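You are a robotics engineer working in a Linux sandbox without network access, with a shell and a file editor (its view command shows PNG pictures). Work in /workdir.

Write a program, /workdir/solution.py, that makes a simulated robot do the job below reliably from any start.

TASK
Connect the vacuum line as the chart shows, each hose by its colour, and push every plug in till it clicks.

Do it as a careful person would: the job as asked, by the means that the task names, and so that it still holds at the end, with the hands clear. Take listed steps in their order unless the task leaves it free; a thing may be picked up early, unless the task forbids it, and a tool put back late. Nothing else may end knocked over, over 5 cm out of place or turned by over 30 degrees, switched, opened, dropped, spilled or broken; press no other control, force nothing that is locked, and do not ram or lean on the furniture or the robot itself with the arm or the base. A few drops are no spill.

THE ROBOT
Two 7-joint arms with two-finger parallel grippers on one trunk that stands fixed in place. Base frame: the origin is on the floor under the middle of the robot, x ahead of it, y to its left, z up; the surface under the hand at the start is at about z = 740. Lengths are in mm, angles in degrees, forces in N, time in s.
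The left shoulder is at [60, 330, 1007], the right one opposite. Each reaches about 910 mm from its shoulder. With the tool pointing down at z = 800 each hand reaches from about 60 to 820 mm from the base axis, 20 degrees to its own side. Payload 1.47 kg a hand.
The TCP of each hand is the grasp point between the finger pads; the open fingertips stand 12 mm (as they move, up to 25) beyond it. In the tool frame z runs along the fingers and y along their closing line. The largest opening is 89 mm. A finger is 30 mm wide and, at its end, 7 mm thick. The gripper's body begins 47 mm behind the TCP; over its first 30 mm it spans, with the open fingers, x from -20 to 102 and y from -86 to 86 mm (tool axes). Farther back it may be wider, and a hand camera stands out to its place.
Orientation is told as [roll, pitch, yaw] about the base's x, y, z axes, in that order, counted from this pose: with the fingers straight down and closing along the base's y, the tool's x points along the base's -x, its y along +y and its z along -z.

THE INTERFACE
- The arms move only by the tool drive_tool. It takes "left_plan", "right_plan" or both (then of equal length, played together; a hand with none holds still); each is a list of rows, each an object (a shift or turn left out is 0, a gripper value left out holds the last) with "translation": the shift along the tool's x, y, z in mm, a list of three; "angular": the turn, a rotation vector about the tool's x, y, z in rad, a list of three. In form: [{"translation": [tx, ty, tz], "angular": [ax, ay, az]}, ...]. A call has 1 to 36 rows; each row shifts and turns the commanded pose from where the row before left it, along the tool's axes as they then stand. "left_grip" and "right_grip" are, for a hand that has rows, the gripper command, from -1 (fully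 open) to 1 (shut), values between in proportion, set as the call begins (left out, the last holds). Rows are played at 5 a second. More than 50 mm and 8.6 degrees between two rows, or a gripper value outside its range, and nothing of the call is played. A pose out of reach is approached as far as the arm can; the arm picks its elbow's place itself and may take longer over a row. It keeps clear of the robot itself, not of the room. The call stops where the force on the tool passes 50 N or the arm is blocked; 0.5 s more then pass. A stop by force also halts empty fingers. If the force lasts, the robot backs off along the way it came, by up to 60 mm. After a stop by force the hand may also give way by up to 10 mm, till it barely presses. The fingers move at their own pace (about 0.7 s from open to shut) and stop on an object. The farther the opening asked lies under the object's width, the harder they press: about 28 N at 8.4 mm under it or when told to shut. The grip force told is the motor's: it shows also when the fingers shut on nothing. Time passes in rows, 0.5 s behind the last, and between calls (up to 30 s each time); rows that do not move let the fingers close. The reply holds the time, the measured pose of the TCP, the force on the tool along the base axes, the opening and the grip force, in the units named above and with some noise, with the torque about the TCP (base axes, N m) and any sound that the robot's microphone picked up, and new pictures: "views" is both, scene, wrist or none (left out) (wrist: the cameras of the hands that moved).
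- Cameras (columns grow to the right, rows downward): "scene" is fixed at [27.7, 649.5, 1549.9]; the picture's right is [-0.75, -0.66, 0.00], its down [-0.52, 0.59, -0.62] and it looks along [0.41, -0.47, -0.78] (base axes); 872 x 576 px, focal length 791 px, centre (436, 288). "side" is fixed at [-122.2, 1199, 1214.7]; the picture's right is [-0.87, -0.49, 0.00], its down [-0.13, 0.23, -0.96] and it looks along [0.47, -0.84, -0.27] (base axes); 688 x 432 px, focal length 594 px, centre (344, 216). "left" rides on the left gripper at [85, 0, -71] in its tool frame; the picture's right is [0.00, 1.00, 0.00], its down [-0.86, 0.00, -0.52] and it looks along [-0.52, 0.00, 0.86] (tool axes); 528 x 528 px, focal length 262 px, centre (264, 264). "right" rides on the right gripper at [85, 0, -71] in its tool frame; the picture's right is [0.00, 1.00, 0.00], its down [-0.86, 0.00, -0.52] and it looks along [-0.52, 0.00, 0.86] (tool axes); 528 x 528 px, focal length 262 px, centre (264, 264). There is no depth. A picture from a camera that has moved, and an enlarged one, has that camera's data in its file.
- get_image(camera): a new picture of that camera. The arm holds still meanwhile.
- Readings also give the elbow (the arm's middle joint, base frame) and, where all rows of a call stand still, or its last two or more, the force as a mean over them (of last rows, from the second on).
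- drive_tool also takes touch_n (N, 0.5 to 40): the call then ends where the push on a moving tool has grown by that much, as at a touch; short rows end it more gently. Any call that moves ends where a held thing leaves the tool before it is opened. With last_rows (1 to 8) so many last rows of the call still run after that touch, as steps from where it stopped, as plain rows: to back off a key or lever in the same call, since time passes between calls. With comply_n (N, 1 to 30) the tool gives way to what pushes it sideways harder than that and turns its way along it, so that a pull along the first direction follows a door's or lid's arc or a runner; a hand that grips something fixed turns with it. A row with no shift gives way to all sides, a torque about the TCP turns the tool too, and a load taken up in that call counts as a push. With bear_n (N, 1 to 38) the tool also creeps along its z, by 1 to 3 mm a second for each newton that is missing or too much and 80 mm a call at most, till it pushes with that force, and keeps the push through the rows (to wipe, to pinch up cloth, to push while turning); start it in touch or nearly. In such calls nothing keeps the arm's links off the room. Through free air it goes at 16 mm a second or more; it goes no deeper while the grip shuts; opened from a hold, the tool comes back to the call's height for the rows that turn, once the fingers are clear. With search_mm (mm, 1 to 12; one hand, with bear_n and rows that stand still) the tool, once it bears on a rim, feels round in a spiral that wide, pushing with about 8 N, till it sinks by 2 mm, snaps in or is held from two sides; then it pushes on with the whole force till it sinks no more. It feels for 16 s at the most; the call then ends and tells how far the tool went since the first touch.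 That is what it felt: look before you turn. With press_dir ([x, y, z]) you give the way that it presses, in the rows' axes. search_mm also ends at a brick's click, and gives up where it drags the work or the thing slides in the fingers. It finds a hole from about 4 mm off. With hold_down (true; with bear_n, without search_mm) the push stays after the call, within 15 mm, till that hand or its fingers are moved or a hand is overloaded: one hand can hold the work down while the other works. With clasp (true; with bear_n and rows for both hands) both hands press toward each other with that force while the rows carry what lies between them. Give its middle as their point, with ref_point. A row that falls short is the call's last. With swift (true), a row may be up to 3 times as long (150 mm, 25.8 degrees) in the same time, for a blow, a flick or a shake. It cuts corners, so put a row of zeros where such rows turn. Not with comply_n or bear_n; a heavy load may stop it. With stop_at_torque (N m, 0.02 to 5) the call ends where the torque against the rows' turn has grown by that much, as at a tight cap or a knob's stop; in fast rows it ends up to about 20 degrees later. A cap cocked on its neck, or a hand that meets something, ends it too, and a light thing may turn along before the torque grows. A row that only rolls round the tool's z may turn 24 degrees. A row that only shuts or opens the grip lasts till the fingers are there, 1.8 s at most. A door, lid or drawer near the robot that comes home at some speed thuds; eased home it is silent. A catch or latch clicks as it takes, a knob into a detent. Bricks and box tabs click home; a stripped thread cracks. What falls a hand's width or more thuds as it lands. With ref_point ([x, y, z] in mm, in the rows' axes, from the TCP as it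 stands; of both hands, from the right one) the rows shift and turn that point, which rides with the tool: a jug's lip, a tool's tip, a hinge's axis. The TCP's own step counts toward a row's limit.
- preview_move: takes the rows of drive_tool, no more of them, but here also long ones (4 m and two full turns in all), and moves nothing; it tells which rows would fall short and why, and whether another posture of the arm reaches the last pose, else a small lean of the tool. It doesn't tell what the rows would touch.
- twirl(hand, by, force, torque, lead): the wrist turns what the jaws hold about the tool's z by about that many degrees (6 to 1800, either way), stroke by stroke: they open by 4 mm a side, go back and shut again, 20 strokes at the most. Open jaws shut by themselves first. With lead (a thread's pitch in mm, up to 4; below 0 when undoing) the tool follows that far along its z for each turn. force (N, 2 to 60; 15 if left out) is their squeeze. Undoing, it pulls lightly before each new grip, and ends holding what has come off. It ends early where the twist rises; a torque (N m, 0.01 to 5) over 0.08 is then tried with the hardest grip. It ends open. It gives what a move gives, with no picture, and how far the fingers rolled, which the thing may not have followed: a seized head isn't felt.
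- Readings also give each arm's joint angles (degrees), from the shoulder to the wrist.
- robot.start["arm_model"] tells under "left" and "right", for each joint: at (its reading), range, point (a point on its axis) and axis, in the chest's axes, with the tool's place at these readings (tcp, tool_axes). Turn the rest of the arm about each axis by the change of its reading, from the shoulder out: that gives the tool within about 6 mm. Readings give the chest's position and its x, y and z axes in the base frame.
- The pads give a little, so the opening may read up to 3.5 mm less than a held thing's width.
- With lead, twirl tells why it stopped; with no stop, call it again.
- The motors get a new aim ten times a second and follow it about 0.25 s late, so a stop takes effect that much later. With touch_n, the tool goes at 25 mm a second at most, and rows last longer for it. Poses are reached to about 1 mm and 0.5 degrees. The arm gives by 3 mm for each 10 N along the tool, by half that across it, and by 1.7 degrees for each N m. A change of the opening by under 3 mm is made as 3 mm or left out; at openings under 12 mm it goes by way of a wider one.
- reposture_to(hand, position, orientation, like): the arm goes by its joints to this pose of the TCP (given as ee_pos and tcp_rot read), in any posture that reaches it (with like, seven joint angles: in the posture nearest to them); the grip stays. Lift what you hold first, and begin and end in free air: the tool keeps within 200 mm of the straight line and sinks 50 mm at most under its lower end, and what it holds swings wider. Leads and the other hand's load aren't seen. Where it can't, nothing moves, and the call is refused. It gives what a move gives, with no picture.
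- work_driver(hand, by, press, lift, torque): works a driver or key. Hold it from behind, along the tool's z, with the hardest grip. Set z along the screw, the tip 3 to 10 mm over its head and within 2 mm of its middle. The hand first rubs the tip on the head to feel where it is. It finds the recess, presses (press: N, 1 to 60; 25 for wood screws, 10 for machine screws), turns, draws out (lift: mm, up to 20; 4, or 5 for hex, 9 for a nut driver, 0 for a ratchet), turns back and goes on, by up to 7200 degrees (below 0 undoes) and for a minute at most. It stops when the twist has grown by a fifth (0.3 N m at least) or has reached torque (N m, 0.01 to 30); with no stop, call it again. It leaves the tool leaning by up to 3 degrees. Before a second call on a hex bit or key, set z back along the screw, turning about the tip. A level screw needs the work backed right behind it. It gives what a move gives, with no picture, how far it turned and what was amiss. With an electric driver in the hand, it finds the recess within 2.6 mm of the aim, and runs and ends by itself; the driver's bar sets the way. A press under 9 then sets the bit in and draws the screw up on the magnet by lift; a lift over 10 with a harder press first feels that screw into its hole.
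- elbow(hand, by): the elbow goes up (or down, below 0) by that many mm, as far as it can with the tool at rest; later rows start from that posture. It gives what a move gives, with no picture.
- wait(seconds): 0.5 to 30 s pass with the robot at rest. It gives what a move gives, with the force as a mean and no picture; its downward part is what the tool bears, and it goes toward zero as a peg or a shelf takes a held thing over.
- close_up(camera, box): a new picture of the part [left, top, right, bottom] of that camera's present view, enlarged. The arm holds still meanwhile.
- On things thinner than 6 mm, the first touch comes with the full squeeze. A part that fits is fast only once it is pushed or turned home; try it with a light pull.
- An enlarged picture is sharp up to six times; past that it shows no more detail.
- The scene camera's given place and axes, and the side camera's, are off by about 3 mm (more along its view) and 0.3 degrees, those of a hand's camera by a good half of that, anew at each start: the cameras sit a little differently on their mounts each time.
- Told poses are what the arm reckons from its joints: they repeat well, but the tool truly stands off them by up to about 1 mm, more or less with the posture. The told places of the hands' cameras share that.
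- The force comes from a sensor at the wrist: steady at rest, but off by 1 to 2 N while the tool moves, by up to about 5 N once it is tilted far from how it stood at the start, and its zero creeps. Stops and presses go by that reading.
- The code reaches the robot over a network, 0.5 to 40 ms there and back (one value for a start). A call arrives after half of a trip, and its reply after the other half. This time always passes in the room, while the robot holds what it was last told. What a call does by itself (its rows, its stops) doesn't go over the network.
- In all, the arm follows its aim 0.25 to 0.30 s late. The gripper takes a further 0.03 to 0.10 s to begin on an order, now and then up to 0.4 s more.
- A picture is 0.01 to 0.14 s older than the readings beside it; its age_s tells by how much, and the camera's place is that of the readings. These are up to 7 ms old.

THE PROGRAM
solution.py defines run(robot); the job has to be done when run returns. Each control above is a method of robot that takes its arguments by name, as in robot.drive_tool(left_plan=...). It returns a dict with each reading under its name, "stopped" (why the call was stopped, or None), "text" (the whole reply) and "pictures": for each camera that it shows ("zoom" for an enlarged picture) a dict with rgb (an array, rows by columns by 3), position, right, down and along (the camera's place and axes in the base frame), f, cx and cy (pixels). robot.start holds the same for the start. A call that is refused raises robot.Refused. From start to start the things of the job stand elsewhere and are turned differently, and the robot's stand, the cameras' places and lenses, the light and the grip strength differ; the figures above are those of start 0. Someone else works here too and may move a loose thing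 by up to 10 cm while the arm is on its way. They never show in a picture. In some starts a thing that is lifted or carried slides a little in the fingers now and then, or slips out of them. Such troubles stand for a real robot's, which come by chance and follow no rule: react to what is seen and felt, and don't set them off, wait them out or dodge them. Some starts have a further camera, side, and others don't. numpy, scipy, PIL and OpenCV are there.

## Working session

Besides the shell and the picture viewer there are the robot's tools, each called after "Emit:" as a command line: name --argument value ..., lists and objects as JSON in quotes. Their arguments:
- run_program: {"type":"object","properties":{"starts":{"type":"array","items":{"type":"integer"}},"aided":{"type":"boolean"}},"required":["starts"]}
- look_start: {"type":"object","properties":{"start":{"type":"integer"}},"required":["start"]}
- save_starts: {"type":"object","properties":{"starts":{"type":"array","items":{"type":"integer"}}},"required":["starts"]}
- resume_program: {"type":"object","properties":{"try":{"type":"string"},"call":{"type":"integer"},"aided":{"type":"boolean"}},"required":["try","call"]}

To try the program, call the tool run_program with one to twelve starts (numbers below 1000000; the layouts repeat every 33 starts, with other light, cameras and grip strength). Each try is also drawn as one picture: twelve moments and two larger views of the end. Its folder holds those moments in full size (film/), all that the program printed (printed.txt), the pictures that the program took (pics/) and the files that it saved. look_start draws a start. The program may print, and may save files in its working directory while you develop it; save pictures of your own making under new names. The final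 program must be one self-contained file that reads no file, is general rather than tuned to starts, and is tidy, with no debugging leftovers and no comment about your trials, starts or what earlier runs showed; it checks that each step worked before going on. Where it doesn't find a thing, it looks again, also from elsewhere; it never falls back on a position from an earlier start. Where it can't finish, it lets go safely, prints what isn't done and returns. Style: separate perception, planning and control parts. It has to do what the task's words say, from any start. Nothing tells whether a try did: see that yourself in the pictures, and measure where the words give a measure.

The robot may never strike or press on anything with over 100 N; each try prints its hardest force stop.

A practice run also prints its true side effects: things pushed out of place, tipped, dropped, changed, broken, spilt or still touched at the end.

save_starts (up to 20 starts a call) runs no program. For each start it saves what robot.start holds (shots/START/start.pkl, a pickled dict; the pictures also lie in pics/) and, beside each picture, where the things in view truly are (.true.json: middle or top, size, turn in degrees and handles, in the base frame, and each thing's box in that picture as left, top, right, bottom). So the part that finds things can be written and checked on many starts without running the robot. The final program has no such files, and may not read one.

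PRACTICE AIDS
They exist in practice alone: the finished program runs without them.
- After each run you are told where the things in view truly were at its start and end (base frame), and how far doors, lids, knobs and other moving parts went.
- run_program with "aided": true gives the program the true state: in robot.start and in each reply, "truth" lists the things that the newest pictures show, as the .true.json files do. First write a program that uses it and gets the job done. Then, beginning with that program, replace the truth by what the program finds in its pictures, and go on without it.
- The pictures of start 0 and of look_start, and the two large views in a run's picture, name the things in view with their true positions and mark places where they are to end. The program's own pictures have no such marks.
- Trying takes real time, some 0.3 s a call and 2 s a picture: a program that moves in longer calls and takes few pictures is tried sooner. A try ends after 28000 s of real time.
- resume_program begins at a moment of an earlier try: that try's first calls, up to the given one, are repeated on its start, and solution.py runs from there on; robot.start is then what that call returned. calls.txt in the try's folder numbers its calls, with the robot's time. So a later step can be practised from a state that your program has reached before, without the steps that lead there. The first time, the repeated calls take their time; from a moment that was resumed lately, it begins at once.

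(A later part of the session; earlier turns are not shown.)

```bash
cd /workdir && ls -la src dev runs && wc -l src/*.py dev/*.py
```

```text
dev:
total 76
drwxr-xr-x 2 agent agent 4096 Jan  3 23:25 .
drwxr-xr-x 9 agent agent 4096 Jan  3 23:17 ..
-rwxr-xr-x 1 agent agent  125 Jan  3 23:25 build.sh
-rw-r--r-- 1 agent agent 4661 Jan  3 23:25 collect.py
-rw-r--r-- 1 agent agent  947 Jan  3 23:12 common.py
-rw-r--r-- 1 agent agent 2252 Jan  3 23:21 explib.py
-rw-r--r-- 1 agent agent 1576 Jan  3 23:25 hooks.py
-rw-r--r-- 1 agent agent 1428 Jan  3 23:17 kin0.py
-rw-r--r-- 1 agent agent  201 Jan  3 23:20 lib.py
-rw-r--r-- 1 agent agent  675 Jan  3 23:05 mont.py
-rw-r--r-- 1 agent agent  758 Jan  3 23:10 ortho0.py
-rw-r--r-- 1 agent agent  837 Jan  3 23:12 rings0.py
-rw-r--r-- 1 agent agent 9868 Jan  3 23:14 rows.pkl
-rw-r--r-- 1 agent agent 1304 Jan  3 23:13 rows0.py
-rw-r--r-- 1 agent agent  544 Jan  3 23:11 stats.py
-rw-r--r-- 1 agent agent 2004 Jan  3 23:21 v.py

runs:
total 76
drwxr-xr-x 19 agent agent 4096 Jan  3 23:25 .
drwxr-xr-x  9 agent agent 4096 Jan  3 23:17 ..
drwxr-xr-x  4 agent agent 4096 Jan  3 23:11 003_start0
drwxr-xr-x  4 agent agent 4096 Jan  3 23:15 004_start0
drwxr-xr-x  4 agent agent 4096 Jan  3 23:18 005_start0
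drwxr-xr-x  4 agent agent 4096 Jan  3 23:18 005_start13
drwxr-xr-x  4 agent agent 4096 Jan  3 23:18 005_start135
drwxr-xr-x  4 agent agent 4096 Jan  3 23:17 005_start16
drwxr-xr-x  4 agent agent 4096 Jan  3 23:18 005_start21
drwxr-xr-x  4 agent agent 4096 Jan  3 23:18 005_start259
drwxr-xr-x  4 agent agent 4096 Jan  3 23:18 005_start29
drwxr-xr-x  4 agent agent 4096 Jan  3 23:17 005_start30
drwxr-xr-x  4 agent agent 4096 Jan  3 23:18 005_start372
drwxr-xr-x  4 agent agent 4096 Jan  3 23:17 005_start486
drwxr-xr-x  4 agent agent 4096 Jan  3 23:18 005_start5
drwxr-xr-x  4 agent agent 4096 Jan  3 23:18 005_start9
drwxr-xr-x  4 agent agent 4096 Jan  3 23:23 006_start0
drwxr-xr-x  4 agent agent 4096 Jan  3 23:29 007_start0
drwxr-xr-x  4 agent agent 4096 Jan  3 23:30 007_start5

src:
total 40
drwxr-xr-x 2 agent agent 4096 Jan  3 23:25 .
drwxr-xr-x 9 agent agent 4096 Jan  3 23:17 ..
-rw-r--r-- 1 agent agent 2297 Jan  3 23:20 00_head.py
-rw-r--r-- 1 agent agent 5923 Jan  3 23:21 10_view.py
-rw-r--r-- 1 agent agent 3596 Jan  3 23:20 20_sockets.py
-rw-r--r-- 1 agent agent 3106 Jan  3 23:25 50_kinematics.py
-rw-r--r-- 1 agent agent 3862 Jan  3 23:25 60_plan.py
-rw-r--r-- 1 agent agent 4512 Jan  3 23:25 70_control.py
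   86 src/00_head.py
  129 src/10_view.py
   79 src/20_sockets.py
   59 src/50_kinematics.py
   75 src/60_plan.py
  108 src/70_control.py
   75 dev/collect.py
   22 dev/common.py
   41 dev/explib.py
   25 dev/hooks.py
   26 dev/kin0.py
    4 dev/lib.py
   14 dev/mont.py
   14 dev/ortho0.py
   18 dev/rings0.py
   22 dev/rows0.py
    9 dev/stats.py
   31 dev/v.py
  837 total
```

```bash
cd /workdir && cat src/00_head.py src/10_view.py src/20_sockets.py
```

```text
"""Connect the vacuum line: every hose goes, by its colour, into the sockets that the chart gives it.

Lengths are in mm, angles in degrees, forces in N, places in the robot's base frame.
"""
from dataclasses import dataclass, field

import cv2
import numpy as np
from scipy import ndimage
from scipy.optimize import least_squares
from scipy.spatial.transform import Rotation

COLOURS = ("black", "white", "green", "red", "blue")
SOCKET_COUNT = 2 * len(COLOURS)
UP = np.array([0.0, 0.0, 1.0])

# A plug is measured along its axis from its shoulder, the face of the body that carries the pin.
BODY_LENGTH = 38.0
BODY_RADIUS = 8.5
PIN_LENGTH = 18.0
PIN_RADIUS = 4.0
BOOT_LENGTH = 14.0
HOSE_RADIUS = 3.2

RING_OUTER = 10.5
RING_INNER = 6.0
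SOCKET_HEIGHT = 40.0
NOMINAL_BENCH = 740.0

FINGER_WIDTH = 30.0
FINGER_THICKNESS = 7.0
FULL_OPENING = 89.0


def heading(yaw):
    """The level unit vector at this angle from straight ahead."""
    return np.array([np.cos(np.radians(yaw)), np.sin(np.radians(yaw)), 0.0])


def yaw_of(vector):
    return float(np.degrees(np.arctan2(vector[1], vector[0])))


def wrap(angle):
    return (angle + 180.0) % 360.0 - 180.0


def unit(vectors):
    return vectors / np.linalg.norm(vectors, axis=-1, keepdims=True)


def frame(yaw, pitch=0.0):
    """Axes (as columns) whose x points along the yaw and is raised by the pitch."""
    return Rotation.from_euler("xyz", [0.0, -pitch, yaw], degrees=True).as_matrix()


FINGERS_DOWN = np.diag([-1.0, 1.0, -1.0])


@dataclass
class Pose:
    """A place with three axes (the columns of a rotation matrix)."""
    place: np.ndarray
    axes: np.ndarray

    def apply(self, points):
        return np.asarray(points, float) @ self.axes.T + self.place

    def local(self, points):
        return (np.asarray(points, float) - self.place) @ self.axes

    def inverse(self):
        return Pose(-self.place @ self.axes, self.axes.T)

    def moved(self, shift):
        return Pose(self.place + shift, self.axes)

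    def __matmul__(self, other):
        return Pose(self.apply(other.place), self.axes @ other.axes)


def tool_pose(place, yaw, lean=0.0):
    """The tool with its camera trailing, heading along the yaw, the fingers leaning forward."""
    return Pose(np.array(place, float), frame(yaw, lean) @ FINGERS_DOWN)


# ======================================================================================
# Perception
# ======================================================================================

class View:
    """A picture with its camera. `offset` corrects the camera's place, along its own axes."""

    def __init__(self, picture, offset=(0.0, 0.0, 0.0)):
        self.rgb = np.asarray(picture["rgb"], np.float32)
        axes = np.column_stack([picture[name] for name in ("right", "down", "along")])
        self.camera = Pose(np.asarray(picture["position"], float) + axes @ offset, axes)
        self.focal = picture["f"]
        self.centre = np.array([picture["cx"], picture["cy"]]) - 0.5

    def project(self, points):
        local = self.camera.local(points)
        return self.centre + self.focal * local[..., :2] / np.maximum(local[..., 2:], 1.0)

    def rays(self, pixels):
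        flat = (np.asarray(pixels, float) - self.centre) / self.focal
        return unit(np.concatenate([flat, np.ones_like(flat[..., :1])], -1) @ self.camera.axes.T)

    def on_plane(self, pixels, point, normal):
        rays = self.rays(pixels)
        return self.camera.place + rays * (((point - self.camera.place) @ normal) / (rays @ normal))[..., None]

    def scale(self, point):
        """Pixels per mm at this point."""
        return self.focal / self.camera.local(point)[2]

    def shows(self, points, margin=0.0):
        pixels = self.project(points)
        return ((pixels >= margin) & (pixels <= np.array(self.rgb.shape[1::-1]) - 1 - margin)).all(-1)


def smooth(image, sigma):
    return cv2.GaussianBlur(np.asarray(image, np.float32), (0, 0), sigma)


def sample(image, pixels):
    return ndimage.map_coordinates(image, [pixels[..., 1], pixels[..., 0]], order=1, mode="nearest")


@dataclass
class Outline:
    """Points on the rim of a model, with the rim's direction and a direction out of the model."""
    points: np.ndarray
    along: np.ndarray
    outward: np.ndarray

    @staticmethod
    def edge(start, end, outward, count=8):
        points = np.linspace(start, end, count)
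        return Outline(points, np.tile(unit(points[-1] - points[0]), (count, 1)),
                       np.tile(np.asarray(outward, float), (count, 1)))

    @staticmethod
    def join(parts):
        return Outline(*(np.concatenate([getattr(part, name) for part in parts])
                         for name in ("points", "along", "outward")))


def fit_outline(view, signal, outline, place, spread, reaches, contrast):
    """Fit a model's rim to the places where `signal` drops by about `contrast` or more.

    `place(values, points)` puts model points into the base frame; the values start at zero and are
    expected within `spread`. Edges are sought within each of `reaches` (mm) in turn.
    Returns the values and which rim points lie on an edge.
    """
    spread = np.asarray(spread, float)
    values = np.zeros(len(spread))
    for reach in reaches:
        scale = view.scale(place(values, outline.points).mean(0))
        pixels = view.project(place(values, outline.points))
        along, outward = (view.project(place(values, outline.points + 0.1 * way)) - pixels
                          for way in (outline.along, outline.outward))
        normals = unit(along[:, ::-1] * [1, -1])
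        normals *= np.sign((normals * outward).sum(1))[:, None]

        span = max(2.0, reach * scale)
        steps = np.arange(-span - 3, span + 3.01, 0.25)
        profiles = sample(signal, pixels[:, None] + steps[:, None] * normals[:, None])
        drops = -16 * ndimage.gaussian_filter1d(profiles, 5, order=1)
        peaks = np.r_["1", np.diff(drops) < 0, [[False]] * len(drops)]
        peaks &= np.r_["1", [[False]] * len(drops), np.diff(drops) >= 0] & (abs(steps) <= span)
        merit = peaks * np.tanh(np.maximum(drops, 0) / contrast / 2) * (1 - 0.4 * (steps / span) ** 2)
        best = merit.argmax(1)
        rows = np.arange(len(best))
        weights = np.clip(peaks[rows, best] * drops[rows, best] / contrast, 0, 1) ** 2
        edges = pixels + steps[best, None] * normals
        noise = max(0.6, 0.15 * span)

        def misses(trial):
            return ((view.project(place(trial, outline.points)) - edges) * normals).sum(1) / noise

        def residuals(trial):
            miss = misses(trial)
            return np.r_[weights * np.sign(miss) * np.sqrt(np.log1p(miss ** 2)), trial / spread]

        values = least_squares(residuals, values, x_scale=spread, max_nfev=20, diff_step=None).x
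    return values, (weights > 0.4) & (abs(misses(values)) < 2)


def finger_outline(opening):
    """The rim of the wide open fingers as their own camera sees it, in the tool's frame."""
    parts = []
    for side in (-1, 1):
        inner, outer = side * opening / 2, side * (opening / 2 + FINGER_THICKNESS)
        parts += [Outline.edge([16, inner + 3.5 * side, 12], [16, outer - side, 12], [0, 0, 1], 6),
                  Outline.edge([16, outer, 9], [16, outer, -1], [0, side, 0]),
                  Outline.edge([11, inner, 12.3], [-11, inner, 12.3], [0, -side, 0]),
                  Outline.edge([-14, inner, 7], [-14, inner, -17], [0, -side, 0])]
    return Outline.join(parts)


def camera_offset(views, tool, opening):
    """How far a hand camera sits off its told place, from where its own open fingers show.

    The views differ in background, so the brightest value of each pixel leaves only the fingers dark.
    `tool` is the tool's pose at the last view. Returns None if the fingers don't stand out.
    """
    view = views[-1]
    darkness = -np.max([each.rgb.mean(2) for each in views], 0)
    offset, found = fit_outline(view, darkness, finger_outline(opening),
                                lambda shift, points: tool.apply(points) - view.camera.axes @ shift,
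                                (4, 4, 4), (5, 3, 1.5, 1), 25)
    return offset if found.mean() > 0.6 else None


def amber(rgb):
    """How strongly each pixel has the yellow-brown of brass pins and socket rings."""
    return np.minimum(rgb[..., 0], 1.6 * rgb[..., 1]) - 1.3 * rgb[..., 2]


def ring_outline():
    angles = np.linspace(0, 2 * np.pi, 40, endpoint=False)
    radial = np.column_stack([0 * angles, np.cos(angles), np.sin(angles)])
    along = np.cross([1, 0, 0], radial)
    return Outline.join([Outline(RING_OUTER * radial, along, radial), Outline(RING_INNER * radial, along, -radial)])


def fit_ring(view, guess, yaw, depth_spread, reaches=(2, 1, 0.5)):
    """The middle of the socket ring near `guess`, and the share of its rim that shows."""
    sight = unit(guess - view.camera.place)
    side = unit(np.cross(UP, sight))
    ways = np.array([side, np.cross(sight, side), sight])
    axes = frame(yaw)
    values, found = fit_outline(view, amber(view.rgb), ring_outline(),
                                lambda shift, points: points @ axes.T + guess + shift @ ways,
                                (5, 5, depth_spread), reaches, 10)
    return guess + values @ ways, found.mean()


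def find_rings(view, yaw):
    """The middles of all empty socket rings in a view; their distance is judged by their size."""
    hue, saturation, value = cv2.split(cv2.cvtColor(smooth(view.rgb, 0.8) / 255, cv2.COLOR_RGB2HSV))
    mask = ((hue > 24) & (hue < 56) & (saturation > 0.55) & (value > 0.12)).astype(np.uint8)
    contours, nesting = cv2.findContours(mask, cv2.RETR_CCOMP, cv2.CHAIN_APPROX_NONE)
    rings = []
    for index, contour in enumerate(contours):
        if nesting[0, index, 2] < 0 or len(contour) < 20:
            continue
        pixels = contour[:, 0].astype(float)
        guess = view.on_plane(cv2.fitEllipse(contour)[0], (NOMINAL_BENCH + SOCKET_HEIGHT) * UP, UP)
        if not 100 < view.camera.local(guess)[2] < 1200:
            continue
        radii = np.linalg.norm(view.on_plane(pixels, guess, heading(yaw)) - guess, axis=1) / RING_OUTER
        if radii.min() > 0.5 and radii.max() < 1.6:
            middle, share = fit_ring(view, guess, yaw, 40)
            if share > 0.6:
                rings.append(middle)
    return rings


@dataclass
class Bench:
    """The row of sockets, from left to right, the way that plugs go into them, and the bench top."""
    sockets: np.ndarray
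    yaw: float
    top: float

    @property
    def pose(self):
        """At the foot of the panels, in the middle of the row: x into the sockets, y to the left."""
        middle = (self.sockets[0] + self.sockets[-1]) / 2
        return Pose(np.array([middle[0], middle[1], self.top]), frame(self.yaw))


def find_bench(views, yaw=0.0):
    """The sockets that stand in one level row, from several views; None if there is no such row."""
    sightings = [(view.camera.place, ring) for view in views for ring in find_rings(view, yaw)]
    if len(sightings) < 3:
        return None
    eyes, rings = (np.array(part) for part in zip(*sightings))
    height = np.median(rings[:, 2])
    rings = eyes + (rings - eyes) * ((height - eyes[:, 2]) / (rings - eyes)[:, 2])[:, None]

    lines = [abs((rings - a) @ unit(np.cross(b - a, UP))) < 12
             for a in rings for b in rings if b[1] - a[1] > 80]
    if not lines:
        return None
    rings = rings[max(lines, key=np.sum)]
    rings = rings[np.argsort(-rings[:, 1])]
    sockets = np.array([group.mean(0) for group in np.split(rings, np.nonzero(np.diff(rings[:, 1]) < -22)[0] + 1)])
    slope = np.polyfit(sockets[:, 1], sockets[:, 0], 1)[0]
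    return Bench(sockets, -np.degrees(np.arctan(slope)), height - SOCKET_HEIGHT)
```

```bash
cd /workdir && cat src/50_kinematics.py src/60_plan.py src/70_control.py
```

```text
# ======================================================================================
# Planning
# ======================================================================================

class Kinematics:
    """One arm's geometry, from the model that the robot tells."""

    def __init__(self, model, chest):
        self.rest = np.array(model["at"], float)
        self.low, self.high = np.array(model["range"], float).T
        self.points = chest.apply(model["point"])
        self.axes = np.array(model["axis"], float) @ chest.axes.T
        self.tool = chest @ Pose(np.array(model["tcp"], float), np.array(model["tool_axes"], float).T)
        self.shoulder, elbow, wrist = self.points[[0, 3, 5]]
        self.length = np.linalg.norm(elbow - self.shoulder) + np.linalg.norm(wrist - elbow)
        self.wrist_in_tool = self.tool.local(wrist)

    def forward(self, joints):
        """The tool's pose and the places of elbow and wrist."""
        turns = Rotation.from_rotvec(self.axes * np.radians(joints - self.rest)[:, None]).as_matrix()
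        axes, shift, places = np.eye(3), np.zeros(3), []
        for turn, point in zip(turns, self.points):
            places.append(axes @ point + shift)
            shift = shift + axes @ (point - turn @ point)
            axes = axes @ turn
        return Pose(shift, axes) @ self.tool, places[3], places[5]

    def spare_reach(self, tool):
        """How much farther the arm could stretch at this pose of the tool."""
        shoulder = tool.local(self.shoulder)
        across = np.hypot(*shoulder[:2]) - np.hypot(*self.wrist_in_tool[:2])
        return self.length - np.hypot(across, shoulder[2] - self.wrist_in_tool[2])

    def bearing(self, place):
        return yaw_of(place - self.shoulder)

    def strain(self, joints):
        """How far each joint is into the last tenth of its range, which the arm tries to keep out of."""
        margin = 0.1 * (self.high - self.low)
        return np.maximum(0, np.maximum(joints - self.high + margin, self.low + margin - joints))

    def first_guess(self, tool, winding, swing=0.0):
        """A rough posture with the wrist rolled toward one end (`winding` is -1 or 1)."""
        shoulder = self.bearing(tool.place) * np.sign(self.axes[0, 2])
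        return np.array([shoulder + winding * swing, 0.5 * swing, -winding * swing, 100, 0, 80, 140 * winding])

    def solve(self, tool, guess, ease=0.1):
        """The posture near `guess` with the least elbow swing and, weighted by `ease`, joint strain; or None."""
        def residuals(joints):
            pose, elbow, wrist = self.forward(joints)
            swing = (elbow - self.shoulder) @ heading(self.bearing(wrist) + 90)
            return np.r_[pose.place - tool.place, 200 * (pose.axes - tool.axes).ravel(),
                         ease * self.strain(joints), 0.004 * swing, 0.002 * (joints - guess)]

        fit = least_squares(residuals, np.clip(guess, self.low + 5, self.high - 5),
                            bounds=(self.low + 4, self.high - 4), max_nfev=60)
        return fit.x if np.linalg.norm(fit.fun[:12]) < 2 else None


FINGERTIP = 23.5        # how far the nearly shut fingers reach beyond the TCP
TIP_CLEARANCE = 1.5     # between the fingertips and the bench when a plug is taken
GRIP_POINT = -23.0      # where along a plug the middle of the fingers takes it
STAND_OFF = 10.0        # between pin and panel before the push
HOVER_HEIGHT = 220.0    # of the TCP over the bench: clear of all the devices
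WATCH_HEIGHT = 290.0
ELBOW_ROOM = 140.0      # how far beyond the ends of the socket row an elbow may go


def grasp_pose(point, yaw, lean, floor):
    """The tool with its fingers on both sides of `point` and their lowest corner just over `floor`."""
    axes = tool_pose(point, yaw, lean).axes
    height = floor + TIP_CLEARANCE - (axes @ [FINGER_WIDTH / 2, 0, FINGERTIP])[2]
    front = (axes @ [-FINGER_WIDTH / 2, 0, FINGERTIP]) @ heading(yaw)
    place = point + (FINGER_WIDTH / 2 - front) * heading(yaw)
    return Pose(np.array([place[0], place[1], height]), axes)


def hover_pose(kinematics, point, yaw, bench):
    """High over a point, with the camera as nearly straight above it as the arm's reach allows."""
    above = np.array([point[0], point[1], bench.top + HOVER_HEIGHT])
    poses = [tool_pose(above + ahead * heading(yaw), yaw, lean)
             for ahead, lean in ((70, 0), (35, 0), (0, 0), (0, 10), (0, 20), (-30, 25))]
    return next((pose for pose in poses if kinematics.spare_reach(pose) > 15), poses[-1])


def relaxed_pose(kinematics, place, yaw, lean=0.0):
    """A pose at `place`, as near to this yaw as the wrist rolls with the elbow up, and its posture."""
    inward = np.sign(kinematics.axes[0, 2])
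    bearing = kinematics.bearing(place)
    pose = tool_pose(place, bearing - inward * max(inward * (bearing - yaw), 12), lean)
    return pose, kinematics.solve(pose, kinematics.first_guess(pose, -1), ease=0)


@dataclass
class Route:
    """How an arm takes a plug and brings it to its socket without running a joint to its end."""
    hand: str
    lean: float
    hover: Pose
    joints: np.ndarray
    cost: float


def plan_routes(arms, bench, start, start_yaw, goal, goal_yaw):
    """The ways to carry something from `start` to `goal` and to push on there, the best first."""
    room = np.ptp(bench.pose.local(bench.sockets)[:, 1]) / 2 + ELBOW_ROOM
    routes = []
    for hand, kinematics in arms.items():
        hover = hover_pose(kinematics, start, start_yaw, bench)
        for lean in (3, 8, 13, 18, 23, 28):
            take = grasp_pose(start, start_yaw, lean, bench.top)
            push = grasp_pose(goal + 15 * heading(goal_yaw), goal_yaw, lean, goal[2] - BODY_RADIUS)
            spare = min(kinematics.spare_reach(take), kinematics.spare_reach(push))
            if spare > 8:
                break
        else:
            continue
        for winding, swing in ((-1, 0), (-1, 60), (1, 0), (1, 60)):
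            taking = kinematics.solve(take, kinematics.first_guess(take, winding, swing))
            if taking is None:
                continue
            postures = [kinematics.solve(hover, taking), taking, kinematics.solve(push, taking)]
            if any(joints is None for joints in postures):
                continue
            elbows = np.array([kinematics.forward(joints)[1] for joints in postures])
            swings = [abs((elbow - kinematics.shoulder) @ heading(kinematics.bearing(pose.place) + 90))
                      for elbow, pose in zip(elbows, (hover, take, push))]
            cost = (lean + 0.05 * max(swings) + 0.02 * abs(postures[2] - postures[0]).sum() - 0.03 * spare
                    + max(np.sum(kinematics.strain(joints) ** 2) for joints in postures) / 20
                    + max(0.0, abs(bench.pose.local(elbows)[:, 1]).max() - room) + 2 * winding)
            routes.append(Route(hand, lean, hover, postures[0], cost))
    return sorted(routes, key=lambda route: route.cost)


# ======================================================================================
# Control
# ======================================================================================

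class Link:
    """The robot with its newest readings."""

    def __init__(self, robot):
        self.robot = robot
        self.readings = dict(robot.start)

    def call(self, control, **arguments):
        reply = getattr(self.robot, control)(**arguments)
        self.readings.update(reply)
        return reply


def heard(reply, *sounds):
    lines = [line for line in reply["text"].splitlines() if line.startswith("heard")]
    return any(sound in line for line in lines for sound in sounds)


class Arm:
    """One arm with its gripper and camera."""

    def __init__(self, link, hand):
        self.link = link
        self.hand = hand
        start = link.robot.start
        chest = Pose(np.array(start["chest position"], float), np.array(start["chest axes"], float).T)
        self.kinematics = Kinematics(start["arm_model"][hand], chest)
        self.side = np.sign(self.kinematics.shoulder[1])
        self.camera_offset = np.zeros(3)
        self.lens = self.look()
        self.mount = self.pose.inverse() @ self.lens.camera

    def reading(self, name):
        return np.array(self.link.readings[f"{self.hand}_{name}"], float)

    @property
    def pose(self):
        turn = Rotation.from_euler("xyz", self.reading("tcp_rot"), degrees=True).as_matrix()
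        return Pose(self.reading("ee_pos"), turn @ FINGERS_DOWN)

    @property
    def opening(self):
        return float(self.reading("gripper_width"))

    @property
    def force(self):
        return self.reading("wrist_force")

    def look(self):
        return View(self.link.call("get_image", camera=self.hand)["pictures"][self.hand], self.camera_offset)

    def look_at(self, point, width):
        """An enlarged view that spans `width` at the point."""
        local = self.lens.camera.apply((self.pose @ self.mount).local(point))
        size = self.lens.rgb.shape[0]
        half = int(np.clip(width * self.lens.scale(local), size / 6, size) / 2)
        middle = np.clip(np.round(self.lens.project(local)), half, size - half).astype(int)
        reply = self.link.call("close_up", camera=self.hand, box=np.r_[middle - half, middle + half].tolist())
        return View(reply["pictures"]["zoom"], self.camera_offset)

    def play(self, rows, opening=None, **options):
        if opening is not None:
            options[f"{self.hand}_grip"] = float(np.clip(1 - 2 * opening / FULL_OPENING, -1, 1))
        return self.link.call("drive_tool", **{f"{self.hand}_plan": rows}, **options)

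    def move(self, *targets, step=40.0, **options):
        """Go straight from pose to pose, by at most `step` a row."""
        rows, pose = [], self.pose
        for target in targets:
            shift = target.place - pose.place
            turn = Rotation.from_matrix(pose.axes.T @ target.axes).as_rotvec()
            count = int(max(np.linalg.norm(shift) / step, np.degrees(np.linalg.norm(turn)) / 7)) + 1
            for row in range(count):
                axes = pose.axes @ Rotation.from_rotvec(turn * row / count).as_matrix()
                rows.append({"translation": (shift @ axes / count).tolist(), "angular": (turn / count).tolist()})
            pose = target
        for first in range(0, len(rows), 36):
            reply = self.play(rows[first:first + 36], **options)
            if reply["stopped"]:
                break
        return reply

    def is_at(self, target, distance=4.0, angle=3.0):
        turn = Rotation.from_matrix(self.pose.axes.T @ target.axes).magnitude()
        return np.linalg.norm(self.pose.place - target.place) < distance and np.degrees(turn) < angle

    def grip(self, opening):
        return self.play([{}], opening)

    def reposture(self, target, joints):
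        """Go by the joints to a pose in free air; False if the arm can't."""
        if joints is None:
            return False
        if self.is_at(target) and abs(self.reading("joint angles") - joints).max() < 15:
            return True
        orientation = Rotation.from_matrix(target.axes @ FINGERS_DOWN).as_euler("xyz", degrees=True)
        try:
            self.link.call("reposture_to", hand=self.hand, position=target.place.tolist(),
                           orientation=orientation.tolist(), like=joints.tolist())
        except self.link.robot.Refused:
            return False
        return self.is_at(target)
```

```bash
cd /workdir && cat dev/hooks.py dev/collect.py dev/lib.py dev/common.py dev/mont.py dev/build.sh
```

```text
# ---------------- development hooks (not part of the final program)
import pickle as _pickle, time as _time, inspect as _inspect
np.set_printoptions(precision=1, suppress=True, linewidth=220)
_T0=_time.time(); META=[]; NCALL=[0]
def log(*a): print(*a, file=open('log.txt','a'))
_call=Link.call
def _logged(self, control, **kw):
    who='/'.join(f.function for f in _inspect.stack(0)[1:6][::-1] if f.function not in ('play','move','look','look_at','grip','_w','<listcomp>','<genexpr>','<dictcomp>'))[-40:]
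    try: r=_call(self, control, **kw)
    except self.robot.Refused as e:
        log('   REFUSED',control,who,str(e)[:300]); raise
    NCALL[0]+=1
    R=self.readings
    if control in('get_image','close_up'):
        h=kw['camera']
        META.append(dict(n=NCALL[0],who=who,kw=kw,truth=r.get('truth'),time=R['time'],note=dict(NOTE),**{k:R.get(f'{h}_{k}') for k in('ee_pos','tcp_rot','gripper_width')}))
        _pickle.dump(META,open('meta.pkl','wb'))
        log(f'   #{NCALL[0]} pic{len(META)-1}',h,who)
    else:
        h=kw.get('hand') or ('left' if 'left_plan' in kw else 'right')
        ex=[l[:150] for l in r['text'].split('\n') if not l.startswith(('left_','right_','chest','time','left joints','right joints'))]
        log(f'   #{NCALL[0]} t={R["time"]}',control[:3],h[0],who.split('/')[-1],np.array(R[h+'_ee_pos']),np.array(R[h+'_tcp_rot']),'F',np.array(R[h+'_wrist_force']),'w',R[h+'_gripper_width'],R[h+'_finger_force'],'q',np.round(R[h+'_joint angles']).astype(int),'e',np.round(R[h+'_elbow']).astype(int),*ex)
    return r
Link.call=_logged
NOTE={}
def run(robot):
    link=Link(robot); arms={h:Arm(link,h) for h in('left','right')}
    order=sorted(arms.values(),key=lambda a:a.side*a.pose.place[1])
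    views=[];full={h:[a.lens] for h,a in arms.items()}
    for a in order: a.reposture(*relaxed_pose(a.kinematics,np.array([400,200*a.side,1050.]),0,20))
    for h,a in arms.items():
        full[h].append(a.look()); o=camera_offset(full[h],a.pose,a.opening); log('offset',h,o)
        if o is not None: a.camera_offset=o
        NOTE['off_'+h]=a.camera_offset
        for u in (0,248): views.append(View(link.call('close_up',camera=h,box=[u,90,u+280,370])['pictures']['zoom'],a.camera_offset))
    bench=find_bench(views); bench=find_bench(views,bench.yaw); log(bench)
    NOTE['bench']=(bench.sockets,bench.yaw,bench.top)
    def watch(a,out=230): return a.reposture(*relaxed_pose(a.kinematics,bench.pose.apply([-165,a.side*out,WATCH_HEIGHT]),bench.yaw))
    watch(arms['right'],330)
    a=arms['left']; a.reposture(*relaxed_pose(a.kinematics,bench.pose.apply([-40,40,340]),bench.yaw,40)); NOTE['tag']='chart'; a.look(); a.look_at(bench.pose.apply([330,0,150]),700)
    for a in arms.values(): watch(a)
    wiring=['black','black','white','red','white','green','red','blue','green','blue']
    free=set(range(10)); K={h:a.kinematics for h,a in arms.items()}
    def plugs(truth):
        out=[]
        for t in truth:
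            if 'plug' in t['name']:
                y=wrap(t['yaw']+90); y=y if abs(y)<100 else wrap(y+180)
                out.append((t['name'].split()[0],np.array(t['centre'])+10*heading(y),y,t['tilt']))
        return out
    def near(c,p): 
        l=[x for x in plugs(link.readings['truth']) if x[0]==c]
        return min(l,key=lambda x:np.linalg.norm(x[1]-p)) if l else None
    for it in range(13):
        if not free: break
        NOTE['tag']='watch'; P=[]
        for a in arms.values():
            a.look(); P+=[x for x in plugs(link.readings['truth']) if x[1][2]<bench.top+28 and not any(np.linalg.norm(x[1]-y[1])<3 for y in P)]
        if not P: break
        c,p,yaw,_=max(P,key=lambda x:bench.pose.local(x[1])[0])
        S=[i for i in sorted(free) if wiring[i]==c]
        if not S: break
        other=[x for x in P if x[0]==c and x[1] is not p]
        k=S[0] if not other or bench.pose.local(p)[1]>bench.pose.local(other[0][1])[1] else S[-1]
        sock=bench.sockets[k]; n=heading(bench.yaw); t=_time.time()
        routes=plan_routes(K,bench,p+GRIP_POINT*heading(yaw),yaw,sock+GRIP_POINT*n,bench.yaw)
        log('PLUG',c,p,yaw,'->',k,[(r.hand,r.lean,round(r.cost),r.joints.round().astype(int)) for r in routes[:2]],round(_time.time()-t,1))
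        NOTE.update(colour=c,socket=k)
        r=routes[0]; a=arms[r.hand]; b=arms['left' if r.hand=='right' else 'right']
        watch(b,max(230,330+max(b.side*bench.pose.local(x)[1] for x in(p,sock,r.hover.place))))
        if not a.reposture(r.hover,r.joints): a.move(r.hover)
        NOTE['tag']='hover'; a.look_at(p-20*heading(yaw),170)
        c,p,yaw,_=near(c,p) or (c,p,yaw,0)
        g=grasp_pose(p+GRIP_POINT*heading(yaw),yaw,r.lean,bench.top)
        a.move(g.moved(130*UP),g.moved(40*UP),opening=30)
        NOTE['tag']='low'; a.look_at(p-20*heading(yaw),100)
        q=near(c,p)
        if q is None or np.linalg.norm(q[1]-p)>4:
            log('MOVED',q); a.move(g.moved(200*UP),opening=89); watch(a); watch(b); continue
        a.move(g.moved(-8*UP),step=4,touch_n=3); log('TOUCH',round(a.pose.place[2]-g.place[2],1),'true top',p[2]-8.5,'est',round(bench.top,1),r.hand,r.lean)
        a.grip(0)
        def inhand(tag):
            NOTE['tag']=tag; a.look_at(a.pose.apply([-15,0,17]),85); q=near(c,a.pose.place)
            if q: log('INHAND',tag,a.pose.local(q[1]),q[2:],a.opening)
            return q
        inhand('gripped')
        st=grasp_pose(sock+(GRIP_POINT-PIN_LENGTH-STAND_OFF)*n,bench.yaw,r.lean,bench.top); st.place[2]=a.pose.place[2]+31.5
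        a.move(a.pose.moved(62*UP),step=20); inhand('lifted')
        if 14<a.opening<19:
            a.move(st.moved(30*UP),st,step=20); q=inhand('standoff')
        if 14<a.opening<19:
            rep=a.play([{}]*10,bear_n=38,press_dir=(n@a.pose.axes).tolist(),search_mm=6); inhand('pushed')
            if heard(rep,'snap'): free.discard(k); log('DONE',k)
            else:
                log('FAILED'); a.move(st.moved(-40*n),step=10); a.move(a.pose.moved(-31*UP),step=5,touch_n=3)
        else: log('LOST')
        a.grip(27); a.move(a.pose.moved(45*UP-3*n),step=15); NOTE['tag']='released'; a.look_at(sock-20*n,100)
        a.move(a.pose.moved(140*UP-60*n),opening=89)
        watch(a); watch(b)
    print('left',free,round(_time.time()-_T0))
from common import *
import time
exec(''.join(open(f).read() for f in sorted(glob.glob('/workdir/src/[0-9]*.py'))),globals())
def pics(run): return sorted(glob.glob(f'/workdir/runs/{run}/pics/*.png'))
import json,pickle,glob,os,sys,numpy as np,cv2
sys.path.insert(0,'/workdir'); sys.path.insert(0,'/workdir/dev')
from mont import mont
np.set_printoptions(precision=2,suppress=True,linewidth=170)
def load(png):
    c=json.load(open(png[:-4]+'.json'))
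    for k in ('position','right','down','along'): c[k]=np.array(c[k],float)
    c['rgb']=cv2.imread(png)[...,::-1].copy()
    return c
def proj(c,P):
    d=np.asarray(P,float)-c['position']; z=d@c['along']
    return np.stack([c['cx']+c['f']*(d@c['right'])/z-.5,c['cy']+c['f']*(d@c['down'])/z-.5],-1)
def ray(c,uv):
    uv=np.asarray(uv,float)
    d=c['along']+((uv[...,:1]+.5-c['cx'])*c['right']+(uv[...,1:]+.5-c['cy'])*c['down'])/c['f']
    return d/np.linalg.norm(d,axis=-1,keepdims=True)
def tri(obs):
    A=np.zeros((3,3));b=np.zeros(3)
    for o,d in obs:
        M=np.eye(3)-np.outer(d,d);A+=M;b+=M@o
    p=np.linalg.solve(A,b)
    return p,[np.linalg.norm(np.cross(p-o,d)) for o,d in obs]
import sys,cv2,numpy as np
def mont(ims,cols,labels=None):
    h=max(i.shape[0] for i in ims); w=max(i.shape[1] for i in ims)
    rows=(len(ims)+cols-1)//cols
    o=np.zeros((rows*h,cols*w,3),np.uint8)
    for k,i in enumerate(ims):
        if i.ndim==2: i=cv2.cvtColor(i,cv2.COLOR_GRAY2BGR)
        i=i.copy()
        if labels: cv2.putText(i,str(labels[k]),(4,18),0,0.6,(0,255,255),2)
        o[k//cols*h:k//cols*h+i.shape[0],k%cols*w:k%cols*w+i.shape[1]]=i
    return o
if __name__=='__main__':
    out,cols,*fs=sys.argv[1:]
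    cv2.imwrite(out,mont([cv2.imread(f) for f in fs],int(cols),[f.replace('shots/','').replace('pics/','').replace('.png','')[-22:] for f in fs]))
#!/bin/bash
cd /workdir; cat src/[0-9]*.py "$@" > solution.py; python3 -c "import ast;ast.parse(open('solution.py').read())"
```

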